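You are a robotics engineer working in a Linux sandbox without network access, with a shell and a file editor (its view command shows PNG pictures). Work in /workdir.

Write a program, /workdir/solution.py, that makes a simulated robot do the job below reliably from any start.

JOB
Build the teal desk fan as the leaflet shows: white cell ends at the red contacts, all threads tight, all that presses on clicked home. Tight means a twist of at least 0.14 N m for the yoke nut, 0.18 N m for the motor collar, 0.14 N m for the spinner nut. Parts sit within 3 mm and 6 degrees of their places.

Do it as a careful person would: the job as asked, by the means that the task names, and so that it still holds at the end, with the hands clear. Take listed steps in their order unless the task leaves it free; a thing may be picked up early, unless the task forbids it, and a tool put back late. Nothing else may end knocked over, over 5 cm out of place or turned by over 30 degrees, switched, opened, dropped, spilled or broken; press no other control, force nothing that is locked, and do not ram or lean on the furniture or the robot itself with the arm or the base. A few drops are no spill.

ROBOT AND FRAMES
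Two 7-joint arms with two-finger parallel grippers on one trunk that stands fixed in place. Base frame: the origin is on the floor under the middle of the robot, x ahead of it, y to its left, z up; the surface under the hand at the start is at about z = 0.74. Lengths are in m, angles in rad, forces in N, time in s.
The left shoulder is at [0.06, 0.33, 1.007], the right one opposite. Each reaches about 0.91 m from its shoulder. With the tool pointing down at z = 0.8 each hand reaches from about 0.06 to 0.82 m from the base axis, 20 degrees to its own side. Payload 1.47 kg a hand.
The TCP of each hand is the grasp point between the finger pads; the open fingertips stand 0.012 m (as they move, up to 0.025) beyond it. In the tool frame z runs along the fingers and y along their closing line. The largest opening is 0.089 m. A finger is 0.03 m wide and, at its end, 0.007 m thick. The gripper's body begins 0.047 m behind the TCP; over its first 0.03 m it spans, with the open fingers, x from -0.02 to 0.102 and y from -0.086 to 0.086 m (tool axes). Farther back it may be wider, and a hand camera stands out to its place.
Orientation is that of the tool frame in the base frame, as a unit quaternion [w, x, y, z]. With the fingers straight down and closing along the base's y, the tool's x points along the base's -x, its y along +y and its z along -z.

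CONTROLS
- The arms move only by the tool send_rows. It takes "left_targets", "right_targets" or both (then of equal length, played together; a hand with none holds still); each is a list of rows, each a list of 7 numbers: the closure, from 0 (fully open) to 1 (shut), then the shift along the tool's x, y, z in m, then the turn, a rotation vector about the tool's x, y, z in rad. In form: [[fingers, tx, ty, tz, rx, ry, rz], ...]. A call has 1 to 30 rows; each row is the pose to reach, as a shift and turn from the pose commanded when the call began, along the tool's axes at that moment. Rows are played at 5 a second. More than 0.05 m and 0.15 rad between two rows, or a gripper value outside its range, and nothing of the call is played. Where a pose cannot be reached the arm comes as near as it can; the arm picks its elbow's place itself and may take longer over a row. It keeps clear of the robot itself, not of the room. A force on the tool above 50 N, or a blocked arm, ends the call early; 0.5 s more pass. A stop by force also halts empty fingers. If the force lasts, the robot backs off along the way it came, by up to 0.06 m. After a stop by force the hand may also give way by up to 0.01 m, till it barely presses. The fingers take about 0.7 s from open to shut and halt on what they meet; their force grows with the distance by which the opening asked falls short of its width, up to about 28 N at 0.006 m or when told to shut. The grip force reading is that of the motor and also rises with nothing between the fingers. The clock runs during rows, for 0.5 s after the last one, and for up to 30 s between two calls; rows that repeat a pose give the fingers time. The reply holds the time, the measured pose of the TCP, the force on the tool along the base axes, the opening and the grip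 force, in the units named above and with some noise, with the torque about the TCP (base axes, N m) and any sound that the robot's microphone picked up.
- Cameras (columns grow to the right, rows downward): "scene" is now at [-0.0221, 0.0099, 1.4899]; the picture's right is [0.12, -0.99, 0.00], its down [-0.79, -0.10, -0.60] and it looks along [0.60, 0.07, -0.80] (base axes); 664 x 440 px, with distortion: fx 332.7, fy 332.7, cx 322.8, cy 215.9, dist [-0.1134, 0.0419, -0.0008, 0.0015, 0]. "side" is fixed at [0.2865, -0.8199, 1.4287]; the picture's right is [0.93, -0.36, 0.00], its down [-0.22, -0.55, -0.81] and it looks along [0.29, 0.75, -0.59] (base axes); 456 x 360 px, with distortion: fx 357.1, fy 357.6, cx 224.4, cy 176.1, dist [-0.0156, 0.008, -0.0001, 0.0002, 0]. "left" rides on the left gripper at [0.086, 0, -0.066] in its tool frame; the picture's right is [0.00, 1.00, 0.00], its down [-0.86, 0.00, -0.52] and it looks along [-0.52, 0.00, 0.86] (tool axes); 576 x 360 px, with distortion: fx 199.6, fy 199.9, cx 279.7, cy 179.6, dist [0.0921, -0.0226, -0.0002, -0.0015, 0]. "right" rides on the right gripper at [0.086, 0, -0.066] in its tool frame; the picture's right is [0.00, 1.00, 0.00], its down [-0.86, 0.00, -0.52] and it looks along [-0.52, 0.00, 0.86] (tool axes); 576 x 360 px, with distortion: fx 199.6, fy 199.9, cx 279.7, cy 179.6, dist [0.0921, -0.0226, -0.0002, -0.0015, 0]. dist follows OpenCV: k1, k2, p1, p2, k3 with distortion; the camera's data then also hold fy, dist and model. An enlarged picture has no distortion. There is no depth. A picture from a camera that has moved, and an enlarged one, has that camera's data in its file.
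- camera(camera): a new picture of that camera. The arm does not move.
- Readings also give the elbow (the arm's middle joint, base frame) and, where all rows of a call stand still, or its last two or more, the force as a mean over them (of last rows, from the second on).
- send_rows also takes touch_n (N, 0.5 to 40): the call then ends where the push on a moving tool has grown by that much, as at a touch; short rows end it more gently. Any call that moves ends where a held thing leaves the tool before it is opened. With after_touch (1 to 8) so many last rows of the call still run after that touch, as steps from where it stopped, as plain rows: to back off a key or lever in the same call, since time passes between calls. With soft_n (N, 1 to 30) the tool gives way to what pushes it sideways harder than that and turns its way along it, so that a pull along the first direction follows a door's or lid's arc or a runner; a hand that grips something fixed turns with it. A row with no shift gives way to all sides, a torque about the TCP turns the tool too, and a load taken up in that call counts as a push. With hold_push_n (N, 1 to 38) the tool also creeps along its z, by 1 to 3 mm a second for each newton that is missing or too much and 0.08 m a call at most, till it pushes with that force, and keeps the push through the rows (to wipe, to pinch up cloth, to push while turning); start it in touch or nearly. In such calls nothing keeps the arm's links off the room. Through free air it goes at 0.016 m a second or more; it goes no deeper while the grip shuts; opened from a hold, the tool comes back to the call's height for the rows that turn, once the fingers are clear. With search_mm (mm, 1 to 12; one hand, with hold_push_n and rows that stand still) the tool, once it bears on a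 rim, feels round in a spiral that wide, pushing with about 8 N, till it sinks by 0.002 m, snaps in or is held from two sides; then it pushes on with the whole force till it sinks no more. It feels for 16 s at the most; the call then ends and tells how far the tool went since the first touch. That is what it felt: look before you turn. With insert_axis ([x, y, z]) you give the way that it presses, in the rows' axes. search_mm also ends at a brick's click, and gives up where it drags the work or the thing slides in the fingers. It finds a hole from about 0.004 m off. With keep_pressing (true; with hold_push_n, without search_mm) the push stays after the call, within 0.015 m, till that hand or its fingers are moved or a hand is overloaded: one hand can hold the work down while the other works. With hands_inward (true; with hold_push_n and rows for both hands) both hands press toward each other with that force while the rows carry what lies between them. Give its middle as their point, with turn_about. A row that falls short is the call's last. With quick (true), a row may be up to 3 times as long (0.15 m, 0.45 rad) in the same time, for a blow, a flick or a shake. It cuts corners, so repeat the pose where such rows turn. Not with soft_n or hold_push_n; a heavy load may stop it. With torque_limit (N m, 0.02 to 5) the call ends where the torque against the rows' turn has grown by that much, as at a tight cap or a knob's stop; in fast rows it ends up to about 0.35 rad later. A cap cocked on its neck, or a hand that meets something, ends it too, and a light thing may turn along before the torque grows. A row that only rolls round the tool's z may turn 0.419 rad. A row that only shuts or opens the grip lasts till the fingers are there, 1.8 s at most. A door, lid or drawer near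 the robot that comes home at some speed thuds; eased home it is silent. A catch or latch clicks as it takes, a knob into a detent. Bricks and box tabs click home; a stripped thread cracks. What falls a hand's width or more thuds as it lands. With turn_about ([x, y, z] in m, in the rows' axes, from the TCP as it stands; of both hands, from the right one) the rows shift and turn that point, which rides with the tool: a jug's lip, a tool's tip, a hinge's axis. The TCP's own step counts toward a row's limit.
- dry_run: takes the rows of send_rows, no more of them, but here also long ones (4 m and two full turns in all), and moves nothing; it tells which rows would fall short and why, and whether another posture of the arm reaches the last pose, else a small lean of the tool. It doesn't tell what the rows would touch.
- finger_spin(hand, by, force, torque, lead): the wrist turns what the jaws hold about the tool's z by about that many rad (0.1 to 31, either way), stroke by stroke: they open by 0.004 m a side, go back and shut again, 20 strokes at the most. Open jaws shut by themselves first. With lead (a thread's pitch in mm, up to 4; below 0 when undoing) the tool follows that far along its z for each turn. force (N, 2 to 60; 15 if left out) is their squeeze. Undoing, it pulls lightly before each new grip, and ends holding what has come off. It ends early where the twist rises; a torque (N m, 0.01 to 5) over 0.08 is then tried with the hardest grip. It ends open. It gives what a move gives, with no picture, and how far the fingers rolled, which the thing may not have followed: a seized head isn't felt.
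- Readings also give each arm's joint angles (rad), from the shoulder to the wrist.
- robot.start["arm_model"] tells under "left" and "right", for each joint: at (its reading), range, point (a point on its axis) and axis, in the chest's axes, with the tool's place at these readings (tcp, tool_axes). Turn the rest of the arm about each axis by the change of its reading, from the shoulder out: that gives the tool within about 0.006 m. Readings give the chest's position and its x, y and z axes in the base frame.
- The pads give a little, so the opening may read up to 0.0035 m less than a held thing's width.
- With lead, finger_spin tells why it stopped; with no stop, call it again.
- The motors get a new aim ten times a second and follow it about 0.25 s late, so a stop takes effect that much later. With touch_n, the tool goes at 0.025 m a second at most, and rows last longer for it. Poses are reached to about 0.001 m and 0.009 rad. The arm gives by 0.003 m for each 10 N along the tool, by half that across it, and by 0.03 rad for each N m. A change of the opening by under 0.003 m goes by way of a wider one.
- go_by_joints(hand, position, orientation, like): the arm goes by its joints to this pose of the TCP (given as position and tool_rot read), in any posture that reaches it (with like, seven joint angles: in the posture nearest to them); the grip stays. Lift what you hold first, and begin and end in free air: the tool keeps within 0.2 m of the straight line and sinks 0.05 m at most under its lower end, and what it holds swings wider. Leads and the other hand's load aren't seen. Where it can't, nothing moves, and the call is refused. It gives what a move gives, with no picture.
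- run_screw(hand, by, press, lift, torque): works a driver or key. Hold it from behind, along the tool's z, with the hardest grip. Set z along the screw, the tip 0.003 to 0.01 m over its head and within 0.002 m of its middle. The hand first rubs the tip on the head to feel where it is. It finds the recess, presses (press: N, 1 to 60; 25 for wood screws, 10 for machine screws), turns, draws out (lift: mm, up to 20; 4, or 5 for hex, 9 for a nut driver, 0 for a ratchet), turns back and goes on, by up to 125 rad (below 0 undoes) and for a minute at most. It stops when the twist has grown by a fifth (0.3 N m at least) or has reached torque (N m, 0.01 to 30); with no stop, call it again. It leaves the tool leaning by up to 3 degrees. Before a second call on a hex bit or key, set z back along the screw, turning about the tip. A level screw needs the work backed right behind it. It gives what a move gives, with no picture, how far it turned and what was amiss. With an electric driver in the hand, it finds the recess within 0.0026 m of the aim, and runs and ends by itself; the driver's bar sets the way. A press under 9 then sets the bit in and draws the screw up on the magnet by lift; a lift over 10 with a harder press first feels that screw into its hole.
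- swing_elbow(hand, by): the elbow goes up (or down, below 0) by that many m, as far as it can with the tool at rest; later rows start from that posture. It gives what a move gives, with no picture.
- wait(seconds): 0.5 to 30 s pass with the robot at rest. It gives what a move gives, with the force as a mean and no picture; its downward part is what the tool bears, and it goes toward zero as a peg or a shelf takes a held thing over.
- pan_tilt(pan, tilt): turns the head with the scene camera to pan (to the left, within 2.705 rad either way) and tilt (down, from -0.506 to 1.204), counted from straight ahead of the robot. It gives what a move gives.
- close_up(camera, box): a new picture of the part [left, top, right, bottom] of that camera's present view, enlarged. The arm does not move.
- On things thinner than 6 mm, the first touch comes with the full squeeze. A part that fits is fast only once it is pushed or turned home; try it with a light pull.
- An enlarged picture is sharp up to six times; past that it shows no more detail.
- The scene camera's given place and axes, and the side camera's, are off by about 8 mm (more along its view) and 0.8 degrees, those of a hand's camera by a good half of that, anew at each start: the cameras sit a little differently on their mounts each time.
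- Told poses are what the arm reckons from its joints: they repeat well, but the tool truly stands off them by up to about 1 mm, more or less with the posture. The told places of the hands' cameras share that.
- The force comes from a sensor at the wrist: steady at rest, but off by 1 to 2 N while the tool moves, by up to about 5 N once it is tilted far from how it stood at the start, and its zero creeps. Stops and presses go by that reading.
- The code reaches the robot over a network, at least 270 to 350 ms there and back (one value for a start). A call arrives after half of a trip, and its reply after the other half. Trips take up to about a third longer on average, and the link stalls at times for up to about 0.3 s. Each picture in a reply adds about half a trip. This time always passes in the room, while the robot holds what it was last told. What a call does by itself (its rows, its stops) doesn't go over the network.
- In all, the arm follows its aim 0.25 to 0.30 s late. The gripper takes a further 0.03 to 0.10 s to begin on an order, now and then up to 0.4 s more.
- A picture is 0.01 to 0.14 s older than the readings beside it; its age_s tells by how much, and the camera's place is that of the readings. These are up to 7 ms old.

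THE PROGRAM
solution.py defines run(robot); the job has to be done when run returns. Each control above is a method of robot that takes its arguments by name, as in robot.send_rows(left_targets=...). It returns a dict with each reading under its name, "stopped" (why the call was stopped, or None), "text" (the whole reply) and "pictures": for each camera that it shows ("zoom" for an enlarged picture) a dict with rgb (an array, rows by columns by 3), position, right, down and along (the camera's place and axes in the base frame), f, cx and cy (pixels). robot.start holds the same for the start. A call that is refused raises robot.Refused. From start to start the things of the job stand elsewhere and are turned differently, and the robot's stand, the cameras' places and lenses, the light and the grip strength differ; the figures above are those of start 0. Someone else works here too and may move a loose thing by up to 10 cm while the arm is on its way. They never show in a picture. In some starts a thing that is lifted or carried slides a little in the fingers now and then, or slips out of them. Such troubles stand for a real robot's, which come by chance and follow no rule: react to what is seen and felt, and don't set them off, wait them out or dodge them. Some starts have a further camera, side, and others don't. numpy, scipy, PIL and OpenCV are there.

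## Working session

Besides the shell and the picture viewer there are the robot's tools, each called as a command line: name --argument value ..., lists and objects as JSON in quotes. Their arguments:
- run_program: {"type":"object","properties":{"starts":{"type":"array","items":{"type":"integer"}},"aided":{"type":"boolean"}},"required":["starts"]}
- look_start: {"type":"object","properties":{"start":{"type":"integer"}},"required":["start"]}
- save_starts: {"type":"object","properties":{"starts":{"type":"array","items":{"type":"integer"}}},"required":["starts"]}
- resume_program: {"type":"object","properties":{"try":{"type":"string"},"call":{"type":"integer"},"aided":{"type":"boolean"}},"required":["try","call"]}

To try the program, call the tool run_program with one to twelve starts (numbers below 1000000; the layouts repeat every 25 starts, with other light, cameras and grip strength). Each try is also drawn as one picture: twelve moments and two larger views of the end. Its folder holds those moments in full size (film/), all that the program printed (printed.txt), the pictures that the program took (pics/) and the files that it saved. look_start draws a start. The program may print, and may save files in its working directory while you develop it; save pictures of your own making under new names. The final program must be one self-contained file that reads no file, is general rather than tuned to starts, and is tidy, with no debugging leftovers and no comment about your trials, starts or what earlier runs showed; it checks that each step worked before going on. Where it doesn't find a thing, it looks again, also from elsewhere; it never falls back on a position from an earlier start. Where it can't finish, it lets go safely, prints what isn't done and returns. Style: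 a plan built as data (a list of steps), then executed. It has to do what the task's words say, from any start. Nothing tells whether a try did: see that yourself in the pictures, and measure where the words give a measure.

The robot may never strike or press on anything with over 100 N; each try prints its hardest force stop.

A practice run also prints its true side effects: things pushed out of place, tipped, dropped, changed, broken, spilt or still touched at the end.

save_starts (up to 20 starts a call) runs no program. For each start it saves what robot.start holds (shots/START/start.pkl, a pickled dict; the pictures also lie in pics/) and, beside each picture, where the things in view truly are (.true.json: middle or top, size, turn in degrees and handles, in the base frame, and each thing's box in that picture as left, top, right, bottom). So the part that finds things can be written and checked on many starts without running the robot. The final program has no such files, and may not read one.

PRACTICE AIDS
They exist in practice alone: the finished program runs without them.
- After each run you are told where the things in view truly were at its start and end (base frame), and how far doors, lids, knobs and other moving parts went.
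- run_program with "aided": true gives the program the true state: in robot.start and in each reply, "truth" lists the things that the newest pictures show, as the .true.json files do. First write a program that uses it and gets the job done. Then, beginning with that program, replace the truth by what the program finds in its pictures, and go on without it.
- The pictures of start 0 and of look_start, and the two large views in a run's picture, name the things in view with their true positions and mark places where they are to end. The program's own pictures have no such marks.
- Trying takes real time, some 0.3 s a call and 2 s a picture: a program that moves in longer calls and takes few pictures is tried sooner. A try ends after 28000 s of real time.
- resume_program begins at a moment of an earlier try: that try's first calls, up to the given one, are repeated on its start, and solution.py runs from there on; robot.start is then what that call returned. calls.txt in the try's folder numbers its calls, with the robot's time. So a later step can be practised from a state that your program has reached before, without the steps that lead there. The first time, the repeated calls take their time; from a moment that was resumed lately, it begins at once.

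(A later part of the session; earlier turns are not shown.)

```bash
cd /workdir/src; cat handler.py
```

```text
# --------------------------------------------------------------------------
# Handling: getting about, picking up, setting down
# --------------------------------------------------------------------------

class Handler:
    def __init__(self, robot):
        self.world = World()
        self.eyes = Eyes(robot, self.world)
        self.arms = [Arm(robot, "left"), Arm(robot, "right")]
        self.site = np.array([0.41, 0.0, TABLE_Z])
        self.failed = []

    # Getting about

    @staticmethod
    def lifted(arm, T, level):
        """The pose raised to a level, and drawn in or straightened as far as the arm needs."""
        T = raised(T, max(0.0, level - T[2, 3]))
        inward, upright = (arm.shoulder - T[:3, 3]) * (1, 1, 0), rotvec(inv(T) @ tool_down(0, 0, 0, heading_of(T)))
        ways = (way for k in range(20) for way in (shifted(T, inward * 0.02 * k), T @ pose(rotvec=upright * 0.05 * k)))
        return next((way for way in ways if arm.solve(way) is not None), None)

    def passable(self, arm, start, end, need):
        """Whether the way by the joints from start to end keeps clear of everything."""
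        load, but = ((arm.held.shape, arm.hold), [arm.held]) if arm.held else (None, [])
        first, last = (self.world.room(arm, arm.links(q)[0], arm.gap, but, load, q) for q in (start, end))
        count = int(max(np.abs(end - start)[:6].max() / 0.035, abs(end[6] - start[6]) / 0.15)) + 2
        for q in np.linspace(start, end, count + 1)[1:-1]:
            for thing, distance in self.world.room(arm, arm.links(q)[0], arm.gap, but, load, q).items():
                if distance < max(0, min(need, first.get(thing, FAR) - 1.5 * MM, last.get(thing, FAR) - 1.5 * MM)):
                    return False
        return True

    def route(self, arm, goal, need):
        """Stops on a clear way to a goal that lie above its ends, as low as will do."""
        for level in (0, 0.83, 0.86, 0.89, 0.92, 0.95, 0.98, 1.02, 1.06, 1.12, 1.2):
            up, over = (self.lifted(arm, T, level) if level > T[2, 3] + 0.01 else None for T in (arm.pose, goal))
            for stops in ([over], [up], [up, over]) if level else ([],):
                if any(T is None or self.room_now(arm, T) < need for T in stops):
                    continue
                joints = [arm.joints] + [arm.solve(T) for T in stops + [goal]]
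                if all(self.passable(arm, a, b, need) for a, b in zip(joints, joints[1:])):
                    return stops + [goal]
        return None

    def way_out(self, arm, start, joints, need=8 * MM):
        """Stops, found by steps at random, that lead from start to where the arm can swing to its rest."""
        chance, ways, rest = np.random.default_rng(0), [([], start, joints)], arm.solve(arm.rest)
        if self.passable(arm, joints, rest, need):
            return []
        for _ in range(300):
            way, T, joints = ways[int(len(ways) * chance.random() ** 2)]
            size = chance.uniform(0.02, 0.12)
            stop = shifted(backed(T, size * chance.random()), size * (UP + chance.normal(size=3)) / 2)
            stop = stop @ pose(rotvec=1.5 * size * chance.normal(size=3))
            there = arm.solve(stop)
            if self.room_now(arm, stop) > max(0, min(need, self.room_now(arm, T))) and self.passable(arm, joints, there, need):
                if self.passable(arm, there, rest, need):
                    return way + [stop]
                ways.append((way + [stop], stop, there))
        raise Trouble(f"the {arm.side} arm has no clear way")

    def room_now(self, arm, T, gap=None):
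        load, but = ((arm.held.shape, arm.hold), [arm.held]) if arm.held else (None, [])
        return self.world.least_room(arm, T, gap or arm.gap, but, load)

    def draw_clear(self, arm):
        """Lifts a hand straight up from between things."""
        heights = np.arange(0, 0.14, 0.015)
        height = next((h for h in heights if self.room_now(arm, raised(arm.aim, h)) > 8 * MM), 0)
        if height:
            self.check(arm, arm.follow(raised(arm.aim, height)))

    def open_up(self, arm):
        """Opens an empty hand fully if there is room."""
        if not arm.held and arm.closure and self.room_now(arm, arm.pose, OPEN) > 8 * MM:
            arm.follow(OPEN)

    def travel(self, arm, goal):
        """Brings a hand to a pose in free air by a clear way, with the other arm out of its way."""
        for other in self.arms:
            if other is not arm and goal is not arm.rest:
                self.park(other)
        if arm.solve(goal) is None:
            raise Trouble(f"the {arm.side} arm cannot reach its next place")
        self.draw_clear(arm)
        stops = self.route(arm, goal, 0.02) or self.route(arm, goal, 0.008)
        if not stops:
            stops = self.way_out(arm, arm.pose, arm.joints) + [arm.rest]
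            stops += [] if goal is arm.rest else self.way_out(arm, goal, arm.solve(goal))[::-1] + [goal]
        for T in stops:
            self.check(arm, arm.swing(T))
        self.open_up(arm)

    def park(self, arm):
        if norm(arm.pose[:3, 3] - arm.rest[:3, 3]) > 0.02:
            self.travel(arm, arm.rest)

    @staticmethod
    def check_hold(arm, reply):
        """Raises Trouble if the part has left the hand."""
        if arm.held and (arm.gap < arm.width - 4.5 * MM or "left the tool" in str(reply["stopped"])):
            part, arm.held = arm.held, None
            part.lose(arm.pose[:3, 3])
            raise Trouble(f"the {part.name} has slipped out of the fingers")

    def check(self, arm, reply):
        """Raises Trouble if the part has left the hand or a move was cut short."""
        self.check_hold(arm, reply)
        if reply["stopped"]:
            raise Trouble(f"the {arm.side} arm was stopped: {reply['stopped']}")

    # The hand cameras

    def calibrate(self, arm, part):
        pictures = []
        self.park(next(other for other in self.arms if other is not arm))
        toward = math.atan2(*(part.middle - arm.shoulder)[1::-1])
        for roll, ahead, aside in ((-2.4, 0.05, 0.0), (-0.8, 0.02, 0.05), (0.8, 0.07, -0.05), (2.4, 0.03, 0.0)):
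            T = tool_down(*part.middle[:2], TABLE_Z + 0.14, toward + roll * arm.sign) @ pose((ahead - 0.05, aside, 0))
            views = (self.lifted(arm, T, TABLE_Z + height) for height in (0.14, 0.17, 0.2))
            T = next((T for T in views if T is not None and self.world.least_room(arm, T, OPEN) > 0.015), None)
            if T is not None:
                self.travel(arm, T)
                pictures.append(arm.photo(bounds(part.shape, part.pose, part.doubt + 0.015)))
        self.eyes.calibrate(arm, part, pictures)
        self.eyes.glance(arm.photo(), self.world.seen_from_afar())

    # Picking up

    def reachable(self, parts, grasps):
        """Those of grasps(arm, part) that an arm can reach, whatever stands in their way, unless they failed twice."""
        for arm, part in itertools.product(self.arms, parts):
            for grasp in grasps(arm, part) if arm.sign * part.middle[1] > -0.14 and arm.calibrated else ():
                joints = arm.solve(grasp.tool)
                lookout = None if joints is None else arm.solve(grasp.lookout)
                if lookout is not None and abs(joints[6] - lookout[6]) < 1 and grasp.width + grasp.slack < OPEN:
                    grasp.cost += 0.1 * joints[6] ** 2 + 0.3 * abs(joints[4]) + 5 * max(0, 0.8 - joints[3])
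                    failures = sum(grasp.resembles(other) for other in self.failed)
                    grasp.cost += 2 * norm(grasp.tool[:2, 3] - arm.shoulder[:2]) + 4 * failures
                    if failures < 2:
                        yield grasp

    def hindrances(self, grasp):
        """What is in the way of a grasp; sets how far the fingers open for it, and adds the cost of a tight fit."""
        arm, part = grasp.arm, grasp.part
        for spare, cost in ((8 * MM, 0.0), (4 * MM, 0.5), (2.2 * MM, 1.5)):
            grasp.gap = min(OPEN, grasp.width + grasp.slack + 2 * spare)
            rooms = [self.world.room(arm, backed(grasp.tool, back), grasp.gap) for back in (0, 0.025, 0.05)]
            rooms.append(self.world.room(arm, grasp.lookout, OPEN))
            rooms.append(self.world.room(arm, raised(grasp.tool, 0.02), grasp.width, [part]))
            least = {thing: min(room.get(thing, FAR) for room in rooms) for thing in set().union(*rooms)}
            least[None] += 0.0 if least[None] < 3 * MM else FAR
            for thing in self.world.kit(part):
                least[thing] = least.get(thing, FAR) + thing.doubt + 2 * MM
            blocking = {thing for thing, distance in least.items() if distance < 2 * MM}
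            if not blocking:
                grasp.cost += cost + 1.5 * ramp(min(d for thing, d in least.items() if thing is not part), 0.015, 0)
                break
        return blocking

    def best_grasp(self, grasps):
        best = None
        for grasp in sorted(grasps, key=lambda grasp: grasp.cost):
            if best and grasp.cost >= best.cost:
                break
            if not self.hindrances(grasp) and (not best or grasp.cost < best.cost):
                best = grasp
        return best

    def look_at(self, arm, part):
        """Measures a loose part from where the hand is."""
        picture = arm.photo(bounds(part.shape, part.pose, part.doubt + 0.035))
        radius = 1.5 * part.doubt + 8 * MM
        sight = self.eyes.spot(part, picture, radius)
        if (part.unsure or sight.score < 0.75) and not part.aslant:
            other = self.eyes.spot(part, picture, radius + 8 * MM, any_way=True)
            sight = other if part.unsure or other.score > sight.score + 0.1 else sight
        part.unsure = False
        if sight.score < LIKELY and sight.agreement * sight.share < 0.65:
            part.lose()
            raise Trouble(f"the {part.name} is not where it was seen")
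        self.eyes.settle(part, sight.pose)
        self.eyes.glance(picture, self.world.seen_from_afar())
        if part.shape is CELL:
            part.aslant = self.world.on_rack(part.pose) or part.middle[2] > TABLE_Z + CELL.middle[2] + 2 * MM
        if part.aslant:
            here = arm.aim
            aside = max((here @ pose((0, 0.05 * k, -0.01)) for k in BOTH), key=lambda T: self.world.least_room(arm, T, OPEN))
            self.check(arm, arm.follow(aside))
            part.pose = self.eyes.triangulate(part, [picture, arm.photo(bounds(part.shape, part.pose, 0.02))]).pose
            self.check(arm, arm.follow(here))

    def pick(self, options):
        """Picks a part up by the best of the grasps that options() gives, as seen from close by."""
        grasp = self.best_grasp(options())
        for _ in range(4):
            if grasp is None:
                return None
            arm, part, lookout = grasp.arm, grasp.part, grasp.lookout
            self.failed.append(grasp)
            self.travel(arm, lookout)
            self.look_at(arm, part)
            self.failed.pop()
            grasps = list(options())
            for other in grasps:
                turn = norm(rotvec(inv(lookout) @ other.tool))
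                other.near = other.arm is arm and other.part is part and turn < 0.5 and norm((other.lookout - lookout)[:3, 3]) < 0.04
                other.cost += turn if other.near else 3
            grasp = self.best_grasp(grasps)
            if grasp and grasp.near:
                self.failed.append(grasp)
                self.take(grasp)
                self.failed.pop()
                self.check(arm, arm.follow(raised(arm.aim, 0.025)))
                return arm
        return None

    def take(self, grasp):
        """Brings the fingers down round a part and shuts them."""
        arm, part = grasp.arm, grasp.part
        stopped = arm.follow(grasp.gap, backed(grasp.tool, grasp.depth + 8 * MM), touch_n=7)["stopped"]
        if not stopped:
            picture = self.eyes.among_others(part, arm.photo(bounds(part.shape, part.pose, 0.015)))
            sight = fit(part.shape, [picture], part.pose, on_level(part.shape, 2 * MM, 0.02, part.pose), 2 * MM)
            trace("last look", part.name, sight.agreement, sight.share, sight.values * 1000, sight, picture, part.shape)
            if sight.agreement < 0.3:
                arm.follow(grasp.lookout, OPEN)
                part.doubt = 0.03
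                raise Trouble(f"the {part.name} is no longer under the hand")
            stopped = arm.follow(grasp.tool, touch_n=7)["stopped"] or arm.follow(0.0)["stopped"]
        trace("shut", part.name, arm.gap * 1000, grasp.width * 1000, arm.force, stopped)
        if stopped or not -4 * MM < arm.gap - grasp.width < grasp.slack + 1.5 * MM:
            arm.follow(grasp.gap, grasp.lookout, OPEN)
            part.doubt, part.unsure = 0.01, True
            raise Trouble(f"the fingers did not get the {part.name}")
        arm.held, arm.hold, arm.width = part, inv(arm.pose) @ grasp.tool @ grasp.hold, grasp.width
        arm.hold[1, 3] = grasp.hold[1, 3]
        part.unsure, part.aslant = part.aslant and part.shape is not CELL or toppled(part.pose), False

    def feel(self, arm):
        """Looks how the part sits in the fingers: as it was taken, unless it has clearly slid, turned or swung."""
        part, shape = arm.held, arm.held.shape
        picture = arm.photo(bounds(shape, arm.pose @ arm.hold, 12 * MM))
        T, pads = arm.pose @ arm.hold, arm.pose @ pose((0, 0, fingertip(arm.width) - 5 * MM))
        spin, upright = 0.004 * bool(shape.period), flat(*pads[:3, 3], heading_of(pads))
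        lower = raised(T, -2.5 * MM)
        sights = [(0.0, fit(shape, [picture], T, (2 * MM, 0.6 * MM, 0.3 * MM, 0.001, 0.003, spin), 2 * MM, pads)),
                  (0.12, fit_widely(shape, picture, lower, (0.3 * MM, 0.6 * MM, 2.5 * MM, 0.001, 0.003, spin), upright)),
                  (0.33, fit_widely(shape, picture, lower, (2 * MM, 0.6 * MM, 2 * MM, 0.002, 0.08, 2 * spin), pads))]
        if shape in HELD_BY_A_ROUND:
            sights.append((0.18, fit_widely(shape, picture, T, (2 * MM, 0.6 * MM, 2 * MM, 0.002, 0.003, 0.05), pads)))
        ratings = [(sight.agreement > AGREED) * (sight.agreement - handicap) for handicap, sight in sights]
        sight = sights[np.argmax(ratings)][1]
        trace("held", part.name, ("firm", "SUNK", "SWUNG", "TURNED")[np.argmax(ratings)], *(one.agreement for _, one in sights),
              twist(inv(pads) @ sight.pose @ inv(T) @ pads) * 1000, sight, picture, shape)
        if sight.agreement > AGREED:
            arm.hold = inv(arm.pose) @ sight.pose

    # Finding what is lost

    def two_views(self, centre, radius):
        """Two pictures of a place, from above and a hand's width apart; none if no hand can get there."""
        for arm in sorted((arm for arm in self.arms if arm.calibrated), key=lambda arm: norm(arm.shoulder - centre)):
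            toward = math.atan2(*(centre - arm.shoulder)[1::-1])
            for height, lean in itertools.product(radius + np.array([0.14, 0.18, 0.22, 0.28]), (0.45, 0.65, 0.9)):
                T = tool_down(*centre, toward, lean)
                T = shifted(T, -T[:3, :3] @ (arm.mount[:3, 3] + arm.mount[:3, 2] * height))
                first, second = (T @ pose((0, 0.045 * k, 0)) for k in BOTH)
                room = min(self.world.least_room(arm, at, OPEN) for at in (first, T, second))
                if room > 0.015 and self.route(arm, first, 0.008):
                    region = np.vstack([grid(centre + UP * rise, radius + 0.02, radius / 3) for rise in (0, 0.05)])
                    self.travel(arm, first)
                    picture = arm.photo(region)
                    self.check(arm, arm.follow(second))
                    return [picture, arm.photo(region)]
        return []

    def leads(self, part):
        """Places where a lost part may be, each with a radius, the likeliest first."""
        for arm in self.arms:
            self.park(arm)
        sights = self.eyes.candidates(part, self.eyes.overview(), self.world.places(1.5 * coarseness(part.shape)))
        for sight in sights[:3]:
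            trace("candidate", part.name, sight.score, apply(sight.pose, part.shape.middle), tilt_of(sight.pose))
            if sight.score > 0.5:
                yield apply(sight.pose, part.shape.middle), 0.03 + part.shape.radius
        large = [other.middle for other in self.world.standing([self.world.leaflet]) if other.shape.radius > 0.065]
        near = max(large, key=lambda middle: middle[2], default=self.site) if part.last_seen is None else part.last_seen
        for places in ([near], large, self.world.places(0.17) + (0.07, 0.07, 0)):
            for place in sorted(places, key=lambda place: norm(place - near)):
                yield place, 0.12

    def find(self, part):
        """Looks for a lost part, from afar and then from close by; tells whether it is found."""
        seen = []
        for place, radius in self.leads(part):
            centre = np.r_[place[:2], TABLE_Z]
            if any(norm(centre - other) + radius < reach + 0.04 and radius <= reach for other, reach in seen):
                continue
            seen.append((centre, radius))
            pictures = self.two_views(centre, radius)
            trace("VIEWS", part.name, centre, radius, pictures)
            if pictures and any(look(part, pictures, centre, radius) for look in (self.eyes.on_mat, self.eyes.on_things)):
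                self.eyes.glance(pictures[0], [other for other in self.world.loose() if other is not part], 0.025)
                return True
        return False

    # Setting down

    def let_go(self, arm, T, spare=5 * MM):
        """Opens the fingers a little and draws them off the part, which is left at T."""
        part, arm.held = arm.held, None
        part.pose, part.doubt, part.pixel = T, 0.0, None
        back = fingertip(arm.width) - apply(arm.hold, part.shape.corners)[:, 2].min() + 0.025
        self.check(arm, arm.follow(min(OPEN, max(arm.width, arm.gap) + 2 * spare), backed(arm.aim, back)))
        self.open_up(arm)

    @staticmethod
    def releasing(arm, T):
        """The tool pose that puts the held part at T, or as near above it as the hand can come."""
        tool = T @ inv(arm.hold)
        lowest = min(hand_corners(tool, gap)[:, 2].min() for gap in (arm.width, min(OPEN, arm.width + 0.01)))
        return raised(tool, max(0.0, TABLE_Z + MM - lowest))

    def set_down(self, arm, T):
        """Sets what the hand holds on the bench at T."""
        self.travel(arm, raised(self.releasing(arm, T), 0.025))
        self.feel(arm)
        tool = self.releasing(arm, T)
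        if not arm.follow(raised(tool, 0.02), raised(tool, 5 * MM), touch_n=6)["stopped"]:
            arm.follow(raised(tool, -7 * MM), touch_n=3, step=3 * MM)
        trace("set down", (arm.pose - tool)[:3, 3] * 1000, arm.force)
        part = arm.held
        if (arm.pose - tool)[2, 3] > 4.5 * MM:
            self.world.taken.append(T[:3, 3])
            self.check(arm, arm.follow(raised(tool, 0.04)))
            raise Trouble(f"something lies under the {part.name}")
        self.let_go(arm, T)
        part.unsure |= toppled(T)
        part.doubt = 0.012 if part.unsure else 3 * MM

    def handy(self, part, T):
        """Whether a hand could take the part that is now held again from T, to fit it or to stand it up."""
        part.pose, part.doubt = T, 5 * MM
        grasps = righting_grasps if toppled(T) else functools.partial(named_grasps, grips=FITTING_GRIPS[part.shape])
        return any(not self.hindrances(grasp) for grasp in self.reachable([part], grasps))

    def resting_place(self, arm, rest=None):
        """A free place on the bench for what the hand holds, lying like rest, from which a hand can take it again."""
        part = arm.held
        if rest is None:
            rest = arm.pose @ arm.hold
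            rest = rest if toppled(rest) and part.shape is not CELL else np.eye(4)
        rest = grounded(part.shape, rest)
        places = self.world.places(0.02)
        reach = np.linalg.norm(places[:, :2] - arm.shoulder[:2], axis=1)
        radius = np.linalg.norm(apply(rest, part.shape.corners)[:, :2], axis=1).max()
        free = self.world.free_floor(places, [part]) - radius
        off_site = np.linalg.norm(places - self.site, axis=1) - radius
        cost = np.abs(reach - 0.5) + 4 * np.maximum(0, 0.07 - free) + 3 * np.maximum(0, 0.2 - off_site)
        cost += 0.3 * np.linalg.norm(places - arm.pose[:3, 3], axis=1) + np.maximum(0, -arm.sign * places[:, 1])
        usable = (free > 0.02) & (off_site > 0.12) & (reach > 0.33) & (reach < 0.68)
        heading = heading_of(rest @ inv(arm.hold))
        for place in places[usable][np.argsort(cost[usable])][:200:2]:
            toward = math.atan2(*(place - arm.shoulder)[1::-1])
            for turn in (0, 0.5, -0.5, 1.2, -1.2, 2.0, -2.0, 2.7, -2.7):
                T = flat(*place, toward + turn - heading) @ rest
                tool = self.releasing(arm, T)
                rooms = (self.world.room(arm, at, OPEN, [part]) for at in (tool, raised(tool, 0.02), backed(tool, 0.06)))
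                clear = all(distance > (0.015 if thing else 0) for room in rooms for thing, distance in room.items())
                if clear and self.handy(part, T):
                    return T
        raise Trouble(f"there is no free place for the {part.name}")

    def stand_up(self, part):
        """Turns a toppled part back by a quarter turn, if a hand can get at it for that."""
        arm = self.pick(lambda: self.reachable([part], righting_grasps))
        if arm:
            lean = max(RIGHTING_LEANS, key=lambda lean: abs(lean - lean_of(arm.pose)))
            rest = tool_down(0, 0, 0, 0, lean) @ arm.hold
            self.set_down(arm, self.resting_place(arm, rest if toppled(rest) else np.eye(4)))
        return arm

    def fetch(self, part, depth=0):
        """Brings a part that is too far off or hemmed in to a free place, after whatever is in the way."""
        def options(awkward=True):
            return self.reachable([part], functools.partial(fetching_grasps, awkward=awkward))

        arm = self.pick(functools.partial(options, awkward=False))
        if not arm:
            self.eyes.check_leaflet()
            arm = self.pick(options)
        if arm:
            return self.set_down(arm, self.resting_place(arm))
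        loose = set(self.world.loose()) - {part}
        blocking = [things for things in map(self.hindrances, sorted(options(), key=lambda grasp: grasp.cost)) if things <= loose]
        if not blocking or depth > 1:
            raise Trouble(f"the {part.name} cannot be reached")
        for other in min(blocking, key=len):
            self.fetch(other, depth + 1)
```

```bash
cd /workdir/src; cat builder.py
```

```text
# --------------------------------------------------------------------------
# Building the fan
# --------------------------------------------------------------------------

SEATED = 3 * MM
SQUARE = math.radians(1.0)
MISSES = np.array([(1, 0, 0), (-1, 0, 0), (0, 1, 0), (0, -1, 0), (1, 1, 0), (-1, -1, 0), (1, -1, 0), (-1, 1, 0)]) * MM


@dataclass(frozen=True)
class Thread:
    """A nut first bears start above its place and is down after about so many turns; the hand turns by stroke."""
    start: float = 0.0
    turns: float = 0.0
    stroke: float = 0.0
    torque: float = 0.0


@dataclass(frozen=True, eq=False)
class Step:
    """What is done with which part, the part that it goes on, and its place there.

    It first meets its host entry above that place. From view (back, up) the hand's camera sees both.
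    It is pressed with up to force; to let go, each finger opens by spare. The camera keeps to the given sides.
    """
    title: str
    action: str
    shape: Shape = None
    host: str = None
    place: np.ndarray = None
    entry: float = 0.0
    view: tuple = (0.0, 0.03)
    force: float = 4.0
    click: bool = False
    spare: float = 4 * MM
    thread: Thread = Thread()
    sides: tuple = None


class Builder(Handler):
    def __init__(self, robot):
        super().__init__(robot)
        self.robot, self.done, self.misses = robot, set(), 0

    def carry_out(self, step):
        """Tries a step, afresh after any trouble; tells whether it is done."""
        for _ in range(10):
            try:
                if self.done:
                    self.recover(step)
                getattr(self, step.action)(step)
            except (Trouble, self.robot.Refused) as trouble:
                print(f"{step.title}: {trouble}")
                trace("TROUBLE", trouble)
            if step in self.done:
                return True
        return False

    def recover(self, step):
        """Frees the hands and finds what is lost."""
        for arm in self.arms:
            if arm.held:
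                self.set_down(arm, self.resting_place(arm))
            self.open_up(arm)
        for part in self.world.parts.values():
            needed = part.shape is step.shape
            if part.pose is None and part.searches < 1 + 2 * needed:
                self.find(part)
                part.searches += all(arm.calibrated for arm in self.arms)
            if part.pose is None and needed:
                raise Trouble(f"the {part.name} is nowhere to be seen")

    def clear_hands(self):
        """Puts down what a hand holds, and takes the hands away."""
        for arm in self.arms:
            for _ in range(3):
                try:
                    if arm.held:
                        self.set_down(arm, self.resting_place(arm))
                    self.park(arm)
                    break
                except (Trouble, self.robot.Refused) as trouble:
                    print(f"clearing the {arm.side} hand: {trouble}")

    # Getting ready

    def survey(self, step):
        self.world.bench = flat(0.62, 0, TABLE_Z)
        for arm in self.arms:
            self.check(arm, arm.swing(arm.rest))
        self.eyes.find_bench()
        self.eyes.survey()
        self.done.add(step)

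    def in_the_way(self, base, T):
        box = np.array([[BASE.corners.min(0), BASE.corners.max(0)]])
        return [part for part, gap in self.world.gaps(T, box, [base]).items() if gap + part.doubt < 0.022]

    def choose_site(self, base):
        """A place for the base that both arms reach, away from the bench's edge and with little on it."""
        def cost(T):
            edge = apply(inv(self.world.bench), T[:3, 3])[0] - BENCH.corners[:, 0].min()
            things = sum(100 if part.shape is RACK else 1 for part in self.in_the_way(base, T))
            things += sum(100 * (norm(place - T[:3, 3]) < 0.06) for place in self.world.taken)
            return things + 25 * max(0, 0.19 - edge) + 60 * norm((T[:3, 3] - (0.41, 0, TABLE_Z)) * (1, 1.3, 1)) ** 2

        return min((flat(*place, -math.pi / 2) for place in grid((0.41, 0, TABLE_Z), 0.12, 0.015)), key=cost)

    def set_up(self, step):
        """Stands the base where both hands can work on it."""
        base = self.world.parts["base"]
        first, second = sorted(self.arms, key=lambda arm: norm(arm.shoulder - base.middle))
        if not first.calibrated:
            self.calibrate(first, base)
        if norm(base.pose[:3, 3] - self.site) > 0.02 or abs(yaw_of(base.pose) + math.pi / 2) > 0.1:
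            T = self.choose_site(base)
            self.site = T[:3, 3]
            trace("site", self.site, [part.name for part in self.in_the_way(base, T)])
            if not second.calibrated and second.sign * base.middle[1] > -0.1:
                self.calibrate(second, base)
            for part in self.in_the_way(base, T):
                self.fetch(part)
            self.set_down(self.bring(step, T), T)
        for arm in self.arms:
            if not arm.calibrated:
                self.calibrate(arm, base)
        base.fitted = True
        self.done.add(step)

    # Bringing a part

    def placings(self, arm, step, hold, width, T):
        """Costs and poses like T at which a hand can put a part so held, cheapest first."""
        found, alike = [], [part for part in self.world.loose() if part.shape is step.shape]
        for like in likenesses(step.shape, T):
            tool = like @ inv(hold)
            if step.sides and min(abs(wrap(yaw_of(inv(T) @ tool) - math.radians(side))) for side in step.sides) > 0.14:
                continue
            joints = arm.solve(tool)
            if joints is not None:
                room = self.world.room(arm, tool, min(OPEN, width + 4 * MM), alike)
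                if min(distance + (thing.doubt if thing else FAR) for thing, distance in room.items()) > -0.5 * MM:
                    found.append((0.1 * joints[6] ** 2 + 0.3 * abs(yaw_of(tool)), like))
        return sorted(found, key=lambda item: item[0])

    def fitting_grasps(self, parts, step, T):
        """Grasps with an upright hand after which the part can be put at T."""
        costs = {}
        upright = [part for part in parts if not toppled(part.pose)]
        for grasp in self.reachable(upright, functools.partial(named_grasps, grips=FITTING_GRIPS[step.shape])):
            arm, key = grasp.arm, (grasp.arm, grasp.hold.tobytes())
            if key not in costs:
                costs[key] = [cost for cost, _ in self.placings(arm, step, grasp.hold, grasp.width, T)]
            if costs[key]:
                grasp.cost += costs[key][0] + 0.5 * (norm(arm.pose[:3, 3] - arm.rest[:3, 3]) < 0.02)
                yield grasp

    def bring(self, step, T):
        """Picks up the step's part so that it can be put at T, after fetching it or standing it up if need be."""
        for _ in range(7):
            parts = [part for part in self.world.loose() if part.shape is step.shape]
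            arm = self.pick(lambda: self.fitting_grasps(parts, step, T))
            if arm:
                return arm
            part = min(parts, key=lambda part: toppled(part.pose) + min(norm(part.middle - arm.shoulder) for arm in self.arms))
            if not (toppled(part.pose) and self.stand_up(part)):
                self.fetch(part)
        raise Trouble(f"the {step.title} cannot be taken up")

    # Putting a part in

    def sight_up(self, arm, step):
        """Looks at the part in the hand and at its place; gives the part's pose at that place."""
        part, host = arm.held, self.world.parts[step.host]
        placings = self.placings(arm, step, arm.hold, arm.width, host.pose @ step.place)
        if not placings:
            raise Trouble(f"the {part.name} is not held so that it can be put in")
        like = placings[0][1]
        place = inv(host.pose) @ like
        self.travel(arm, like @ inv(arm.hold) @ pose((-step.view[0], 0, -step.entry - step.view[1])))
        self.feel(arm)
        picture = arm.photo(bounds(host.shape, host.pose, 10 * MM))
        picture.screen(part.shape, arm.pose @ arm.hold)
        sight = self.eyes.locate(host, picture)
        if sight.agreement < AGREED - 0.1:
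            self.set_down(arm, self.resting_place(arm))
            self.park(arm)
            self.eyes.find_fan()
            raise Trouble(f"the {host.name} is not where it was")
        self.world.move_fan(host, sight.pose)
        return host.pose @ place

    def offers(self, step):
        """Lowers the step's part onto its place; each further time it is lifted and aimed anew."""
        arm = self.bring(step, self.world.parts[step.host].pose @ step.place)
        for offer in range(4):
            miss = MISSES[self.misses % len(MISSES)] * (offer > 1)
            self.misses += offer > 1
            T = self.sight_up(arm, step) @ flat(yaw=step.thread.stroke / 2)
            goal = shifted(T @ inv(arm.hold), miss)
            above = raised(goal, step.entry + 0.6 * step.view[1])
            self.check(arm, arm.follow(above, raised(goal, step.entry + 4 * MM)))
            arm.tare()
            heights = [step.thread.start + k * MM for k in (5.7, 4.2, 3.2, 2.2)]
            reply = arm.follow(*(raised(goal, h) for h in heights if h < step.entry + 4 * MM), touch_n=3, step=2 * MM)
            trace("lower", (arm.pose - goal)[:3, 3] * 1000, arm.force, arm.sounds, reply["stopped"])
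            self.check_hold(arm, reply)
            yield arm, T, goal
            trace("NOT HOME", (arm.pose - goal)[2, 3] * 1000, arm.sounds)
            self.check(arm, arm.follow(raised(arm.aim, (above - arm.aim)[2, 3])))
        raise Trouble(f"the {arm.held.name} does not go home")

    def press(self, arm, goal, force, click=False):
        """Presses down little by little, up to a force or a click; gives the height above the goal."""
        for _ in range(60):
            height = (arm.pose - goal)[2, 3]
            if arm.push > force or height < -SEATED or click and arm.clicked and height < SEATED:
                break
            self.check(arm, arm.follow(raised(arm.aim, -0.7 * MM - 0.1 * MM * max(0, arm.push))))
            trace("press", (arm.aim - goal)[2, 3] * 1000, (arm.pose - goal)[:3, 3] * 1000, arm.force, arm.sounds)
        trace("height", height * 1000)
        return height

    def holds_fast(self, arm):
        """Tries with a light pull whether the part has caught."""
        here = arm.eased
        arm.follow(*[raised(here, 2.5 * MM)] * 3)
        fast = arm.push < -2.2
        trace("pull", arm.push, (arm.pose - here)[2, 3] * 1000, arm.sounds)
        arm.follow(here)
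        return fast

    def finish(self, arm, step, T):
        """Lets go of the part at T and looks that it has stayed there."""
        part = arm.held
        arm.follow(arm.eased)
        part.fitted = True
        self.done.add(step)
        self.let_go(arm, T, step.spare)
        sight = self.eyes.locate(part, arm.photo(bounds(part.shape, T, 15 * MM)))
        trace("after", part.name, twist(inv(self.world.parts[step.host].pose) @ sight.pose) * 1000, arm.sounds)
        if sight.agreement > AGREED and norm((sight.pose - T)[:3, 3]) < 5 * MM:
            part.pose = sight.pose
        elif sight.agreement < AGREED - 0.25:
            self.done.remove(step)
            part.lose()
            raise Trouble(f"the {part.name} has not stayed in its place")

    def put_in(self, step):
        """Lays a part into its place, and presses it until it clicks if it is one that does."""
        for arm, T, goal in self.offers(step):
            height = self.press(arm, goal, step.force, step.click)
            if height < SEATED and (arm.clicked or self.holds_fast(arm) if step.click else height > -SEATED):
                return self.finish(arm, step, T)

    # Threads

    def stroke(self, arm, T, angle):
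        """Turns the nut in the hand about the axis of T; tells how far it went before the twist rose."""
        start = arm.aim
        on_axis = norm((T - start)[:2, 3]) < 0.1 * MM and tilt_of(start @ DOWN) < 1e-4
        turns = [angle] if on_axis else np.linspace(0, angle, int(angle / 0.13) + 2)[1:]
        reply = arm.follow(*(turned_about(T, -turn, start) for turn in turns), torque_limit=0.09)
        trace("stroke", angle, (arm.pose @ arm.hold - T)[:3, 3] * 1000, arm.force, arm.twist, arm.gap * 1000, arm.sounds, reply["stopped"])
        self.check_hold(arm, reply)
        return yaw_of(inv(start) @ arm.pose) if reply["stopped"] else angle

    def grip_anew(self, arm, grip):
        """Opens the fingers, turns the hand back to the pose grip, and bears lightly on the nut again."""
        back = grip @ flat(yaw=yaw_of(inv(grip) @ arm.aim))
        self.check_hold(arm, arm.follow(arm.eased, arm.width + 8 * MM, back, grip, 0.0, raised(grip, -1.2 * MM)))

    def tighten(self, arm, stroke, torque):
        """Turns on slowly until the twist reaches the torque; tells whether it does so within the stroke."""
        for _ in range(int(stroke / 0.84)):
            if arm.twist > torque - 0.02:
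                return True
            on = raised(arm.aim, -1.5 * MM * (arm.push < 5)) @ flat(yaw=0.84)
            reply = arm.follow(on, roll=0.035, torque_limit=torque - arm.twist)
            trace("tighten", torque, yaw_of(inv(on) @ arm.pose) + 0.84, arm.push, arm.twist, arm.gap * 1000, arm.sounds, reply["stopped"])
            if "torque" in str(reply["stopped"]):
                return True
            self.check(arm, reply)
        return False

    def run_down(self, arm, thread, T):
        """Turns a nut stroke by stroke, and gently where it is due to be down; tells whether it is tight.

        It aims well over the torque asked for, and less far over it if the fingers slip on the nut.
        """
        grip = tool_down(*T[:2, 3], arm.pose[2, 3], heading_of(arm.aim))
        left, margin = thread.turns * 2 * math.pi - 0.5, 0.065
        while left > -(thread.turns + 1) * math.pi:
            height, angle = arm.pose[2, 3], min(left, thread.stroke) if left > 0 else thread.stroke
            turned = self.stroke(arm, T, angle)
            left -= max(turned, 0.1)
            grip = raised(grip, arm.pose[2, 3] - height)
            self.grip_anew(arm, grip)
            if turned < angle or -0.11 < left <= 0:
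                if self.tighten(arm, thread.stroke, thread.torque + margin):
                    return True
                left, margin = left - thread.stroke, max(0.035, margin - 0.015)
                self.grip_anew(arm, grip)
        return False

    def screw_on(self, step):
        """Sets a nut on its thread, runs it down and tightens it."""
        for arm, T, goal in self.offers(step):
            if self.press(arm, goal, 3) < step.thread.start + SEATED:
                if self.run_down(arm, step.thread, T):
                    return self.finish(arm, step, T)
                if self.holds_fast(arm):
                    print(f"Not done: the {step.title} is on its thread but does not get tight.")
                    return self.finish(arm, step, T)

    def yoke_askew(self, clips):
        """How far the yoke is turned on the shell, as the scene camera shows it by its clips."""
        shell, axis = self.world.parts["shell"], self.world.parts["yoke"].pose
        for arm in self.arms:
            self.park(arm)
        picture = self.eyes.scene.photo(np.vstack([bounds(part.shape, part.pose, 0.02) for part in self.world.fan()]))
        starts = (turned_about(axis, turn, shell.pose) for turn in np.arange(-0.75, 0.2, 0.15))
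        seen = max((self.eyes.locate(shell, picture, T) for T in starts), key=lambda sight: sight.agreement)
        if seen.agreement < AGREED - 0.1:
            return 0.0
        self.world.move_fan(shell, turned_about(axis, yaw_of(inv(shell.pose) @ seen.pose), shell.pose))
        first, second = (self.eyes.locate(clip, picture, seen.pose @ inv(shell.pose) @ clip.pose) for clip in clips)
        x, y = (inv(seen.pose) @ (first.pose - second.pose))[:2, 3]
        return wrap(math.atan2(y, x), math.pi) if min(first.agreement, second.agreement) > AGREED - 0.1 else 0.0

    def square_up(self, step):
        """Tightening turns the yoke in its play. The fingers, shutting round a clip, bring it back."""
        yoke, clips = self.world.parts["yoke"].pose, [part for part in self.world.fan() if part.shape is CLIP]
        for _ in range(3):
            askew = self.yoke_askew(clips)
            trace("askew", math.degrees(askew))
            if abs(askew) < SQUARE:
                break
            grasps = self.reachable(clips, functools.partial(named_grasps, grips=FITTING_GRIPS[CLIP]))
            outer = [grasp for grasp in grasps if norm((grasp.tool - yoke)[:2, 3]) > norm((grasp.part.pose - yoke)[:2, 3])]
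            grasp = min(outer, key=lambda grasp: grasp.cost)
            arm, clip, gap = grasp.arm, grasp.part, grasp.width + 18 * MM
            self.travel(arm, grasp.lookout)
            sight = self.eyes.locate(clip, arm.photo(bounds(CLIP, clip.pose, 0.02)))
            if sight.agreement < AGREED:
                raise Trouble(f"the {clip.name} is not where it was")
            square = turned_about(yoke, -askew, sight.pose)
            tool, clip.pose = square @ inv(clip.pose) @ grasp.tool, square
            self.check(arm, arm.follow(gap, backed(tool, grasp.depth + 8 * MM)))
            if not arm.follow(tool, touch_n=5)["stopped"]:
                arm.follow(grasp.width - 3 * MM, tool, tool)
                trace("squared", arm.gap * 1000, arm.force, arm.sounds)
            self.check(arm, arm.follow(gap, backed(tool, grasp.depth + 0.025)))
        self.done.add(step)


# --------------------------------------------------------------------------
# The plan, in the leaflet's order
# --------------------------------------------------------------------------

PLAN = [
    Step("survey of the bench", "survey"),
    Step("base", "set_up", BASE),
    *(Step("weight", "put_in", WEIGHT, "base", flat_mm(51.8 * k, 14, 4), 8 * MM, spare=1.7 * MM) for k in BOTH),
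    *(Step("cell", "put_in", CELL, "base", flat_mm(0, y, 7.6), 14 * MM, force=22, click=True, spare=1.7 * MM)
      for y in CELL_ROWS),
    Step("dial board", "put_in", BOARD, "base", flat_mm(0, -42, 8), 6 * MM, force=14, click=True),
    Step("shell", "put_in", SHELL, "base", flat_mm(0, 0, 7), 37 * MM, (0.09, 0.03), force=14, click=True),
    *(Step("knob", "put_in", KNOB, "shell", flat_mm(22 * k, -42, 28), 13 * MM, force=6, click=True) for k in BOTH),
    Step("yoke", "put_in", YOKE, "shell", flat_mm(0, 14, 27.3), 24 * MM),
    Step("yoke nut", "screw_on", NUT, "shell", flat_mm(0, 14, 32.9), 18 * MM, sides=(90, 270),
         thread=Thread(start=8 * MM, turns=6, stroke=1.7, torque=0.14)),
    Step("drum", "put_in", DRUM, "yoke", flat_mm(0, 0, 65.8), 47 * MM, (0.05, 0.02)),
    *(Step("clip", "put_in", CLIP, "yoke", flat_mm(76 * k, 0, 105.5), 9 * MM, force=10, click=True) for k in BOTH),
    Step("motor", "put_in", MOTOR, "drum", flat_mm(0, 0, 3.5), 18 * MM, (0.0, 0.04)),
    Step("motor collar", "screw_on", COLLAR, "motor", flat_mm(0, 0, 9.8), 46 * MM, (0.02, 0.02),
         thread=Thread(start=6.5 * MM, turns=3, stroke=2.8, torque=0.18)),
    Step("impeller", "put_in", IMPELLER, "motor", flat_mm(0, 0, 27.5), 29 * MM, (0.06, 0.03)),
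    Step("spinner nut", "screw_on", SPINNER, "motor", flat_mm(0, 0, 46.5), 10 * MM,
         thread=Thread(start=5.5 * MM, turns=6, stroke=2.8, torque=0.14)),
    Step("yoke square on the shell", "square_up"),
    Step("grille", "put_in", GRILLE, "drum", flat_mm(0, 0, 47.5), 18 * MM, (0.07, 0.03), force=14, click=True),
    Step("cap", "put_in", CAP, "grille", flat_mm(0, 0, 26.2), 7 * MM, force=10, click=True),
]


def run(robot):
    builder = Builder(robot)
    try:
        for step in PLAN:
            if not builder.carry_out(step):
                break
    finally:
        builder.clear_hands()
        missing = [step.title for step in PLAN if step not in builder.done]
        print("Not done: " + ", ".join(missing) + "." if missing else "All steps are done.")
```

```bash
cd /workdir/src; cat arm.py; sed -n 88,104p detect.py
```

```text
# --------------------------------------------------------------------------
# The arms: kinematics, the hand's bulk, moves and cameras
# --------------------------------------------------------------------------

OPEN = 0.0889
DOWN = np.diag([1.0, -1.0, -1.0, 1.0])
UPPER_ARM, FOREARM, WRIST = (0.0525, 0.293), (-0.0775, 0.3425), (-0.076, 0.2469)
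STRETCH = 0.6465
ROLL_LIMIT = 2.9


class Trouble(Exception):
    """Something did not go as planned; the step is looked at afresh."""


def fingertip(gap):
    """How far the fingertips stand beyond the TCP."""
    return math.sqrt(0.055 ** 2 - (0.035465 - (OPEN - gap) / 2) ** 2) - 0.030039


def tool_down(x, y, z, yaw=0.0, lean=0.0):
    """A tool pose with the camera on the side of yaw, and the fingers leaning that way."""
    return flat(x, y, z, yaw) @ pose(rotvec=(0, -lean, 0)) @ DOWN


def heading_of(T):
    """The side on which a tool's camera is."""
    return math.atan2(T[0, 1], -T[1, 1])


def lean_of(T):
    return math.atan2(T[2, 0], -T[2, 2])


def backed(T, distance):
    return T @ pose((0, 0, -distance))


@functools.lru_cache(maxsize=None)
def hand_boxes(gap):
    """Lowest and highest corners of boxes that hold the half of the hand on the tool's +y side."""
    pad, tip = gap / 2 / MM, fingertip(gap) / MM
    fingers = [(-15.5, pad, tip - deep, 15.5, pad + thick, tip - shallow)
               for shallow, deep, thick in ((0, 6, 8), (6, 14, 11), (14, 26, 16), (26, 40, 23), (40, 75, 36))]
    body = [(-20, 0, -80, 20, pad + 41, -47), (-40, 0, -160, 40, 60, -77), (-62, 0, -125, 0, 24, -74),
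            (60, 0, -95, 106, 26, -47), (0, 0, -160, 112, 28, -80), (-48, 0, -260, 48, 48, -150)]
    return np.array(fingers + body).reshape(-1, 2, 3) * MM


def hand_corners(T, gap):
    corners = np.array([box[pick, [0, 1, 2]] for box in hand_boxes(round(gap, 3))
                        for pick in itertools.product((0, 1), repeat=3)])
    return apply(T, np.vstack([corners, corners * [1, -1, 1]]))


def box_distance(boxes, points):
    """For each point its distance from the nearest box; below 0 inside."""
    x, y, z = (np.maximum(boxes[:, 0, k, None] - points[:, k], points[:, k] - boxes[:, 1, k, None]) for k in range(3))
    outside = np.sqrt(sum(np.maximum(beyond, 0) ** 2 for beyond in (x, y, z)))
    return (outside + np.minimum(np.maximum(np.maximum(x, y), z), 0)).min(0)


@functools.lru_cache(maxsize=None)
def fingers_shape(gap):
    """The fingers as the hand's camera sees them."""
    return Shape(360, *(Solid(oblong(32, (high[1] - low[1]) / MM, 0, k * (high[1] + low[1]) / 2 / MM),
                              low[2] / MM, high[2] / MM) for low, high in hand_boxes(gap)[:5] for k in BOTH))


class Camera:
    """One of the robot's cameras, with what has been learnt about how it sits."""

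    def __init__(self, robot, name):
        self.robot, self.name = robot, name
        self.lens = robot.start["pictures"][name]
        self.cast = colour_cast(self.lens["rgb"])
        self.place = Picture(self.lens).told
        self.correction = np.eye(4)
        self.size = np.array(self.lens["rgb"].shape[1::-1])

    def box(self, points):
        """The part of the present view that holds the points."""
        local = apply(inv(self.place @ self.correction), points)
        xy = np.clip(local[:, :2] / np.maximum(local[:, 2:], 0.01), -1.5, 1.5)
        square = np.sum(xy ** 2, 1, keepdims=True)
        k1, k2 = self.lens.get("dist", (0, 0))[:2]
        pixels = self.lens["f"] * xy * (1 + k1 * square + k2 * square ** 2) + [self.lens["cx"], self.lens["cy"]]
        half = np.clip(np.ptp(np.clip(pixels, 0, self.size), axis=0) / 2, self.size / 12, self.size / 2)
        middle = np.clip((np.clip(pixels, 0, self.size).min(0) + np.clip(pixels, 0, self.size).max(0)) / 2,
                         half, self.size - half)
        return [int(x) for x in (*(middle - half), *(middle + half))]

    def enlarge(self, points=None):
        box = [0, 0, *map(int, self.size)] if points is None else self.box(points)
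        return self.robot.close_up(camera=self.name, box=box)["pictures"]["zoom"]

    def photo(self, points=None):
        picture = Picture(self.enlarge(points), self.correction, self.cast)
        self.place = picture.told
        return picture


class Arm:
    """An arm that is kept with its elbow up, and what its hand holds."""

    def __init__(self, robot, side):
        self.robot, self.side = robot, side
        self.sign = 1 if side == "left" else -1
        self.shoulder = np.array([0.06, 0.33 * self.sign, 1.007])
        self.rest = tool_down(0.27, 0.33 * self.sign, 1.22)
        self.camera = Camera(robot, side)
        self.mount, self.sounds = np.eye(4), []
        place = self.camera.place
        self.note(robot.start)
        self.mount = inv(self.pose) @ place
        self.aim, self.closure = self.pose, 0.0
        self.calibrated = False
        self.held, self.hold, self.width = None, None, 0.0
        self.free_force, self.free_torque = self.force, self.torque

    def tare(self):
        """Notes what the wrist reads in free air, and starts to listen afresh."""
        self.free_force, self.free_torque, self.sounds = self.force, self.torque, []

    @property
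    def push(self):
        """How hard the tool presses down."""
        return self.force[2] - self.free_force[2]

    @property
    def twist(self):
        """How hard the tool twists clockwise, seen from above."""
        return self.torque[2] - self.free_torque[2]

    @property
    def clicked(self):
        return self.sounds[-1:] == ["snap"]

    @property
    def eased(self):
        """The aim that takes the push off the tool."""
        return raised(self.aim, (self.pose - self.aim)[2, 3])

    def solve(self, T):
        """The joint angles for a tool pose, or None if it is out of comfortable reach."""
        upper, fore = math.hypot(*UPPER_ARM), math.hypot(*FOREARM)
        z, tcp = T[:3, 2], T[:3, 3] - self.shoulder
        front = np.cross(z, np.cross(UP, tcp))
        forward = front = front / norm(front)
        for _ in range(12):
            wrist = tcp - WRIST[1] * z + WRIST[0] * forward
            span = min(norm(wrist), STRETCH)
            if not 0.16 < norm(wrist) < STRETCH + 0.03 or norm(wrist[:2]) < 0.07:
                return None
            azimuth, lean = math.atan2(wrist[1], wrist[0]), math.atan2(norm(wrist[:2]), wrist[2])
            q2 = lean - math.acos((upper ** 2 + span ** 2 - fore ** 2) / (2 * upper * span)) - math.atan2(*UPPER_ARM)
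            q24 = lean + math.acos((fore ** 2 + span ** 2 - upper ** 2) / (2 * fore * span)) - math.atan2(*FOREARM)
            along = np.array([math.cos(azimuth) * math.sin(q24), math.sin(azimuth) * math.sin(q24), math.cos(q24)])
            before, forward = forward, along - (along @ z) * z + 1e-3 * math.copysign(1, along @ front) * front
            forward = forward / math.copysign(norm(forward), forward @ front)
            if norm(forward - before) < 2e-3:
                break
        else:
            return None
        hinge, across = np.cross(forward, z), np.array([-math.sin(azimuth), math.cos(azimuth), 0])
        q5 = math.atan2(np.cross(across, hinge) @ along, across @ hinge)
        q6 = math.atan2(along @ forward, along @ z)
        q7 = math.atan2(-T[:3, 1] @ forward, T[:3, 0] @ forward)
        if span == STRETCH or abs(q7) > ROLL_LIMIT or q24 - q2 > 3.1 or q6 < -1.5 or abs(q2) > 1.9:
            return None
        return np.array([azimuth, q2, 0, q24 - q2, q5, q6, q7]) * [-self.sign, 1, 1, 1, -self.sign, 1, -self.sign]

    def links(self, joints):
        """The tool pose for joint angles, and the places of the elbow and the wrist."""
        rolls = [flat(yaw=-self.sign * angle) for angle in joints[::2]]
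        bends = [pose(rotvec=(0, angle, 0)) for angle in joints[1::2]]
        upper, fore, hand = (pose((ahead, 0, up)) for ahead, up in (UPPER_ARM, FOREARM, WRIST))
        elbow = pose(self.shoulder) @ rolls[0] @ bends[0] @ rolls[1] @ upper
        wrist = elbow @ bends[1] @ fore
        return wrist @ rolls[2] @ bends[2] @ hand @ rolls[3] @ flat(yaw=math.pi), elbow[:3, 3], wrist[:3, 3]

    def note(self, reply):
        w, *xyz = reply[self.side + "_tool_rot"]
        self.pose = pose(reply[self.side + "_position"], Rotation.from_quat([*xyz, w]).as_rotvec())
        self.camera.place = self.pose @ self.mount
        self.gap = reply[self.side + "_finger_gap"]
        self.force = np.array(reply[self.side + "_wrist_force"])
        self.torque = np.array(reply[self.side + "_wrist_torque"])
        self.joints = np.array(reply[self.side + "_joint angles"])
        for line in reply.get("text", "").splitlines():
            if line.startswith("heard"):
                self.sounds += re.findall("snap|pop|crack", line)
        return reply

    def follow(self, *legs, step=0.045, roll=0.4, **options):
        """Moves in straight lines. A leg is a tool pose, or an opening of the fingers."""
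        rows, last = [], np.zeros(6)
        for leg in legs:
            if np.isscalar(leg):
                self.closure = float(np.clip(1 - leg / OPEN, 0, 1))
                rows.append([self.closure, *last])
                continue
            goal = twist(inv(self.aim) @ leg)
            turn = roll if norm((goal - last)[:5]) < 1e-6 else min(roll, 0.14)
            count = math.ceil(max(norm((goal - last)[:3]) / step, norm((goal - last)[3:]) / turn, 1) - 1e-6)
            rows += [[self.closure, *(last + (goal - last) * (k + 1) / count)] for k in range(count)]
            last = goal
        rows = np.array(rows, float)
        reply = self.note(self.robot.send_rows(**{self.side + "_targets": rows.tolist()}, **options))
        reached = twist(inv(self.aim) @ self.pose)
        if reply["stopped"]:
            way = np.linspace(np.vstack([np.zeros(6), rows[:-1, 1:]]), rows[:, 1:], 50).reshape(-1, 6)
            last = way[np.argmin(np.linalg.norm((way - reached) * (1, 1, 1, 0.05, 0.05, 0.05), axis=1))]
        self.aim = self.aim @ nudge(last)
        return reply

    def swing(self, T):
        """Goes to a tool pose by the joints, or in rows along the same way where the robot declines that."""
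        x, y, z, w = Rotation.from_matrix(T[:3, :3]).as_quat()
        joints = self.solve(T)
        try:
            reply = self.note(self.robot.go_by_joints(
                hand=self.side, position=T[:3, 3].tolist(), orientation=[float(v) for v in (w, x, y, z)],
                like=joints.tolist()))
        except self.robot.Refused:
            trace("REFUSED", self.joints, joints)
            way = np.linspace(self.joints, joints, int(np.abs(joints - self.joints).max() / 0.3) + 2)
            for stop in [self.links(q)[0] for q in way[1:-1]] + [T]:
                reply = self.follow(stop)
                if reply["stopped"]:
                    break
            return reply
        self.aim = self.pose if reply["stopped"] else T
        return reply

    def photo(self, points=None):
        picture = self.camera.photo(points)
        self.pose = picture.told @ inv(self.mount)
        picture.screen(fingers_shape(round(self.gap + 2 * MM, 3)), self.pose)
        return picture
        area = np.sum(normals * (eye - skin), 1) * ~(solid.mirror & (normals @ up < 0.75)) * np.where(flank, 0.6, 1.0)
        colour = "grey" if solid.mirror and norm(eye - shape.middle) < 0.4 else solid.colour
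        patches.setdefault(colour, []).append(np.c_[skin + 0.1 * MM * normals, area][area > 0])
    sight = (points - eye) / np.linalg.norm(points - eye, axis=1, keepdims=True)
    aside = np.cross(ways, sight)
    aside *= (np.sign(np.sum(aside * out, 1)) / (np.linalg.norm(aside, axis=1) + 1e-9))[:, None]
    patches["mat"] = [np.c_[points + (2 * tolerance + MM) * aside + 2 * shape.radius * sight, trust]]
    for colour, patch in patches.items():
        patch = np.vstack(patch)
        patch = patch[rng.permutation(len(patch))[:160]]
        patch = patch[~hidden_by(shape.solids, patch[:, :3], eye)][:60]
        if colour == "mat":
            patch[:, :3] += 2 * shape.radius * (eye - patch[:, :3]) / np.linalg.norm(eye - patch[:, :3], axis=1, keepdims=True)
        weight = patch[:, 3] / max(patch[:, 3].sum(), 1e-9) * len(patch) ** 0.5
        rows.append(np.c_[patch[:, :3], np.tile([0, 0, 0, COLOURS.index(colour)], (len(patch), 1)),
                          np.outer(weight, [0, 0, 1] if colour == "mat" else [0, 1, 0])])
    rows = np.vstack(rows)
```

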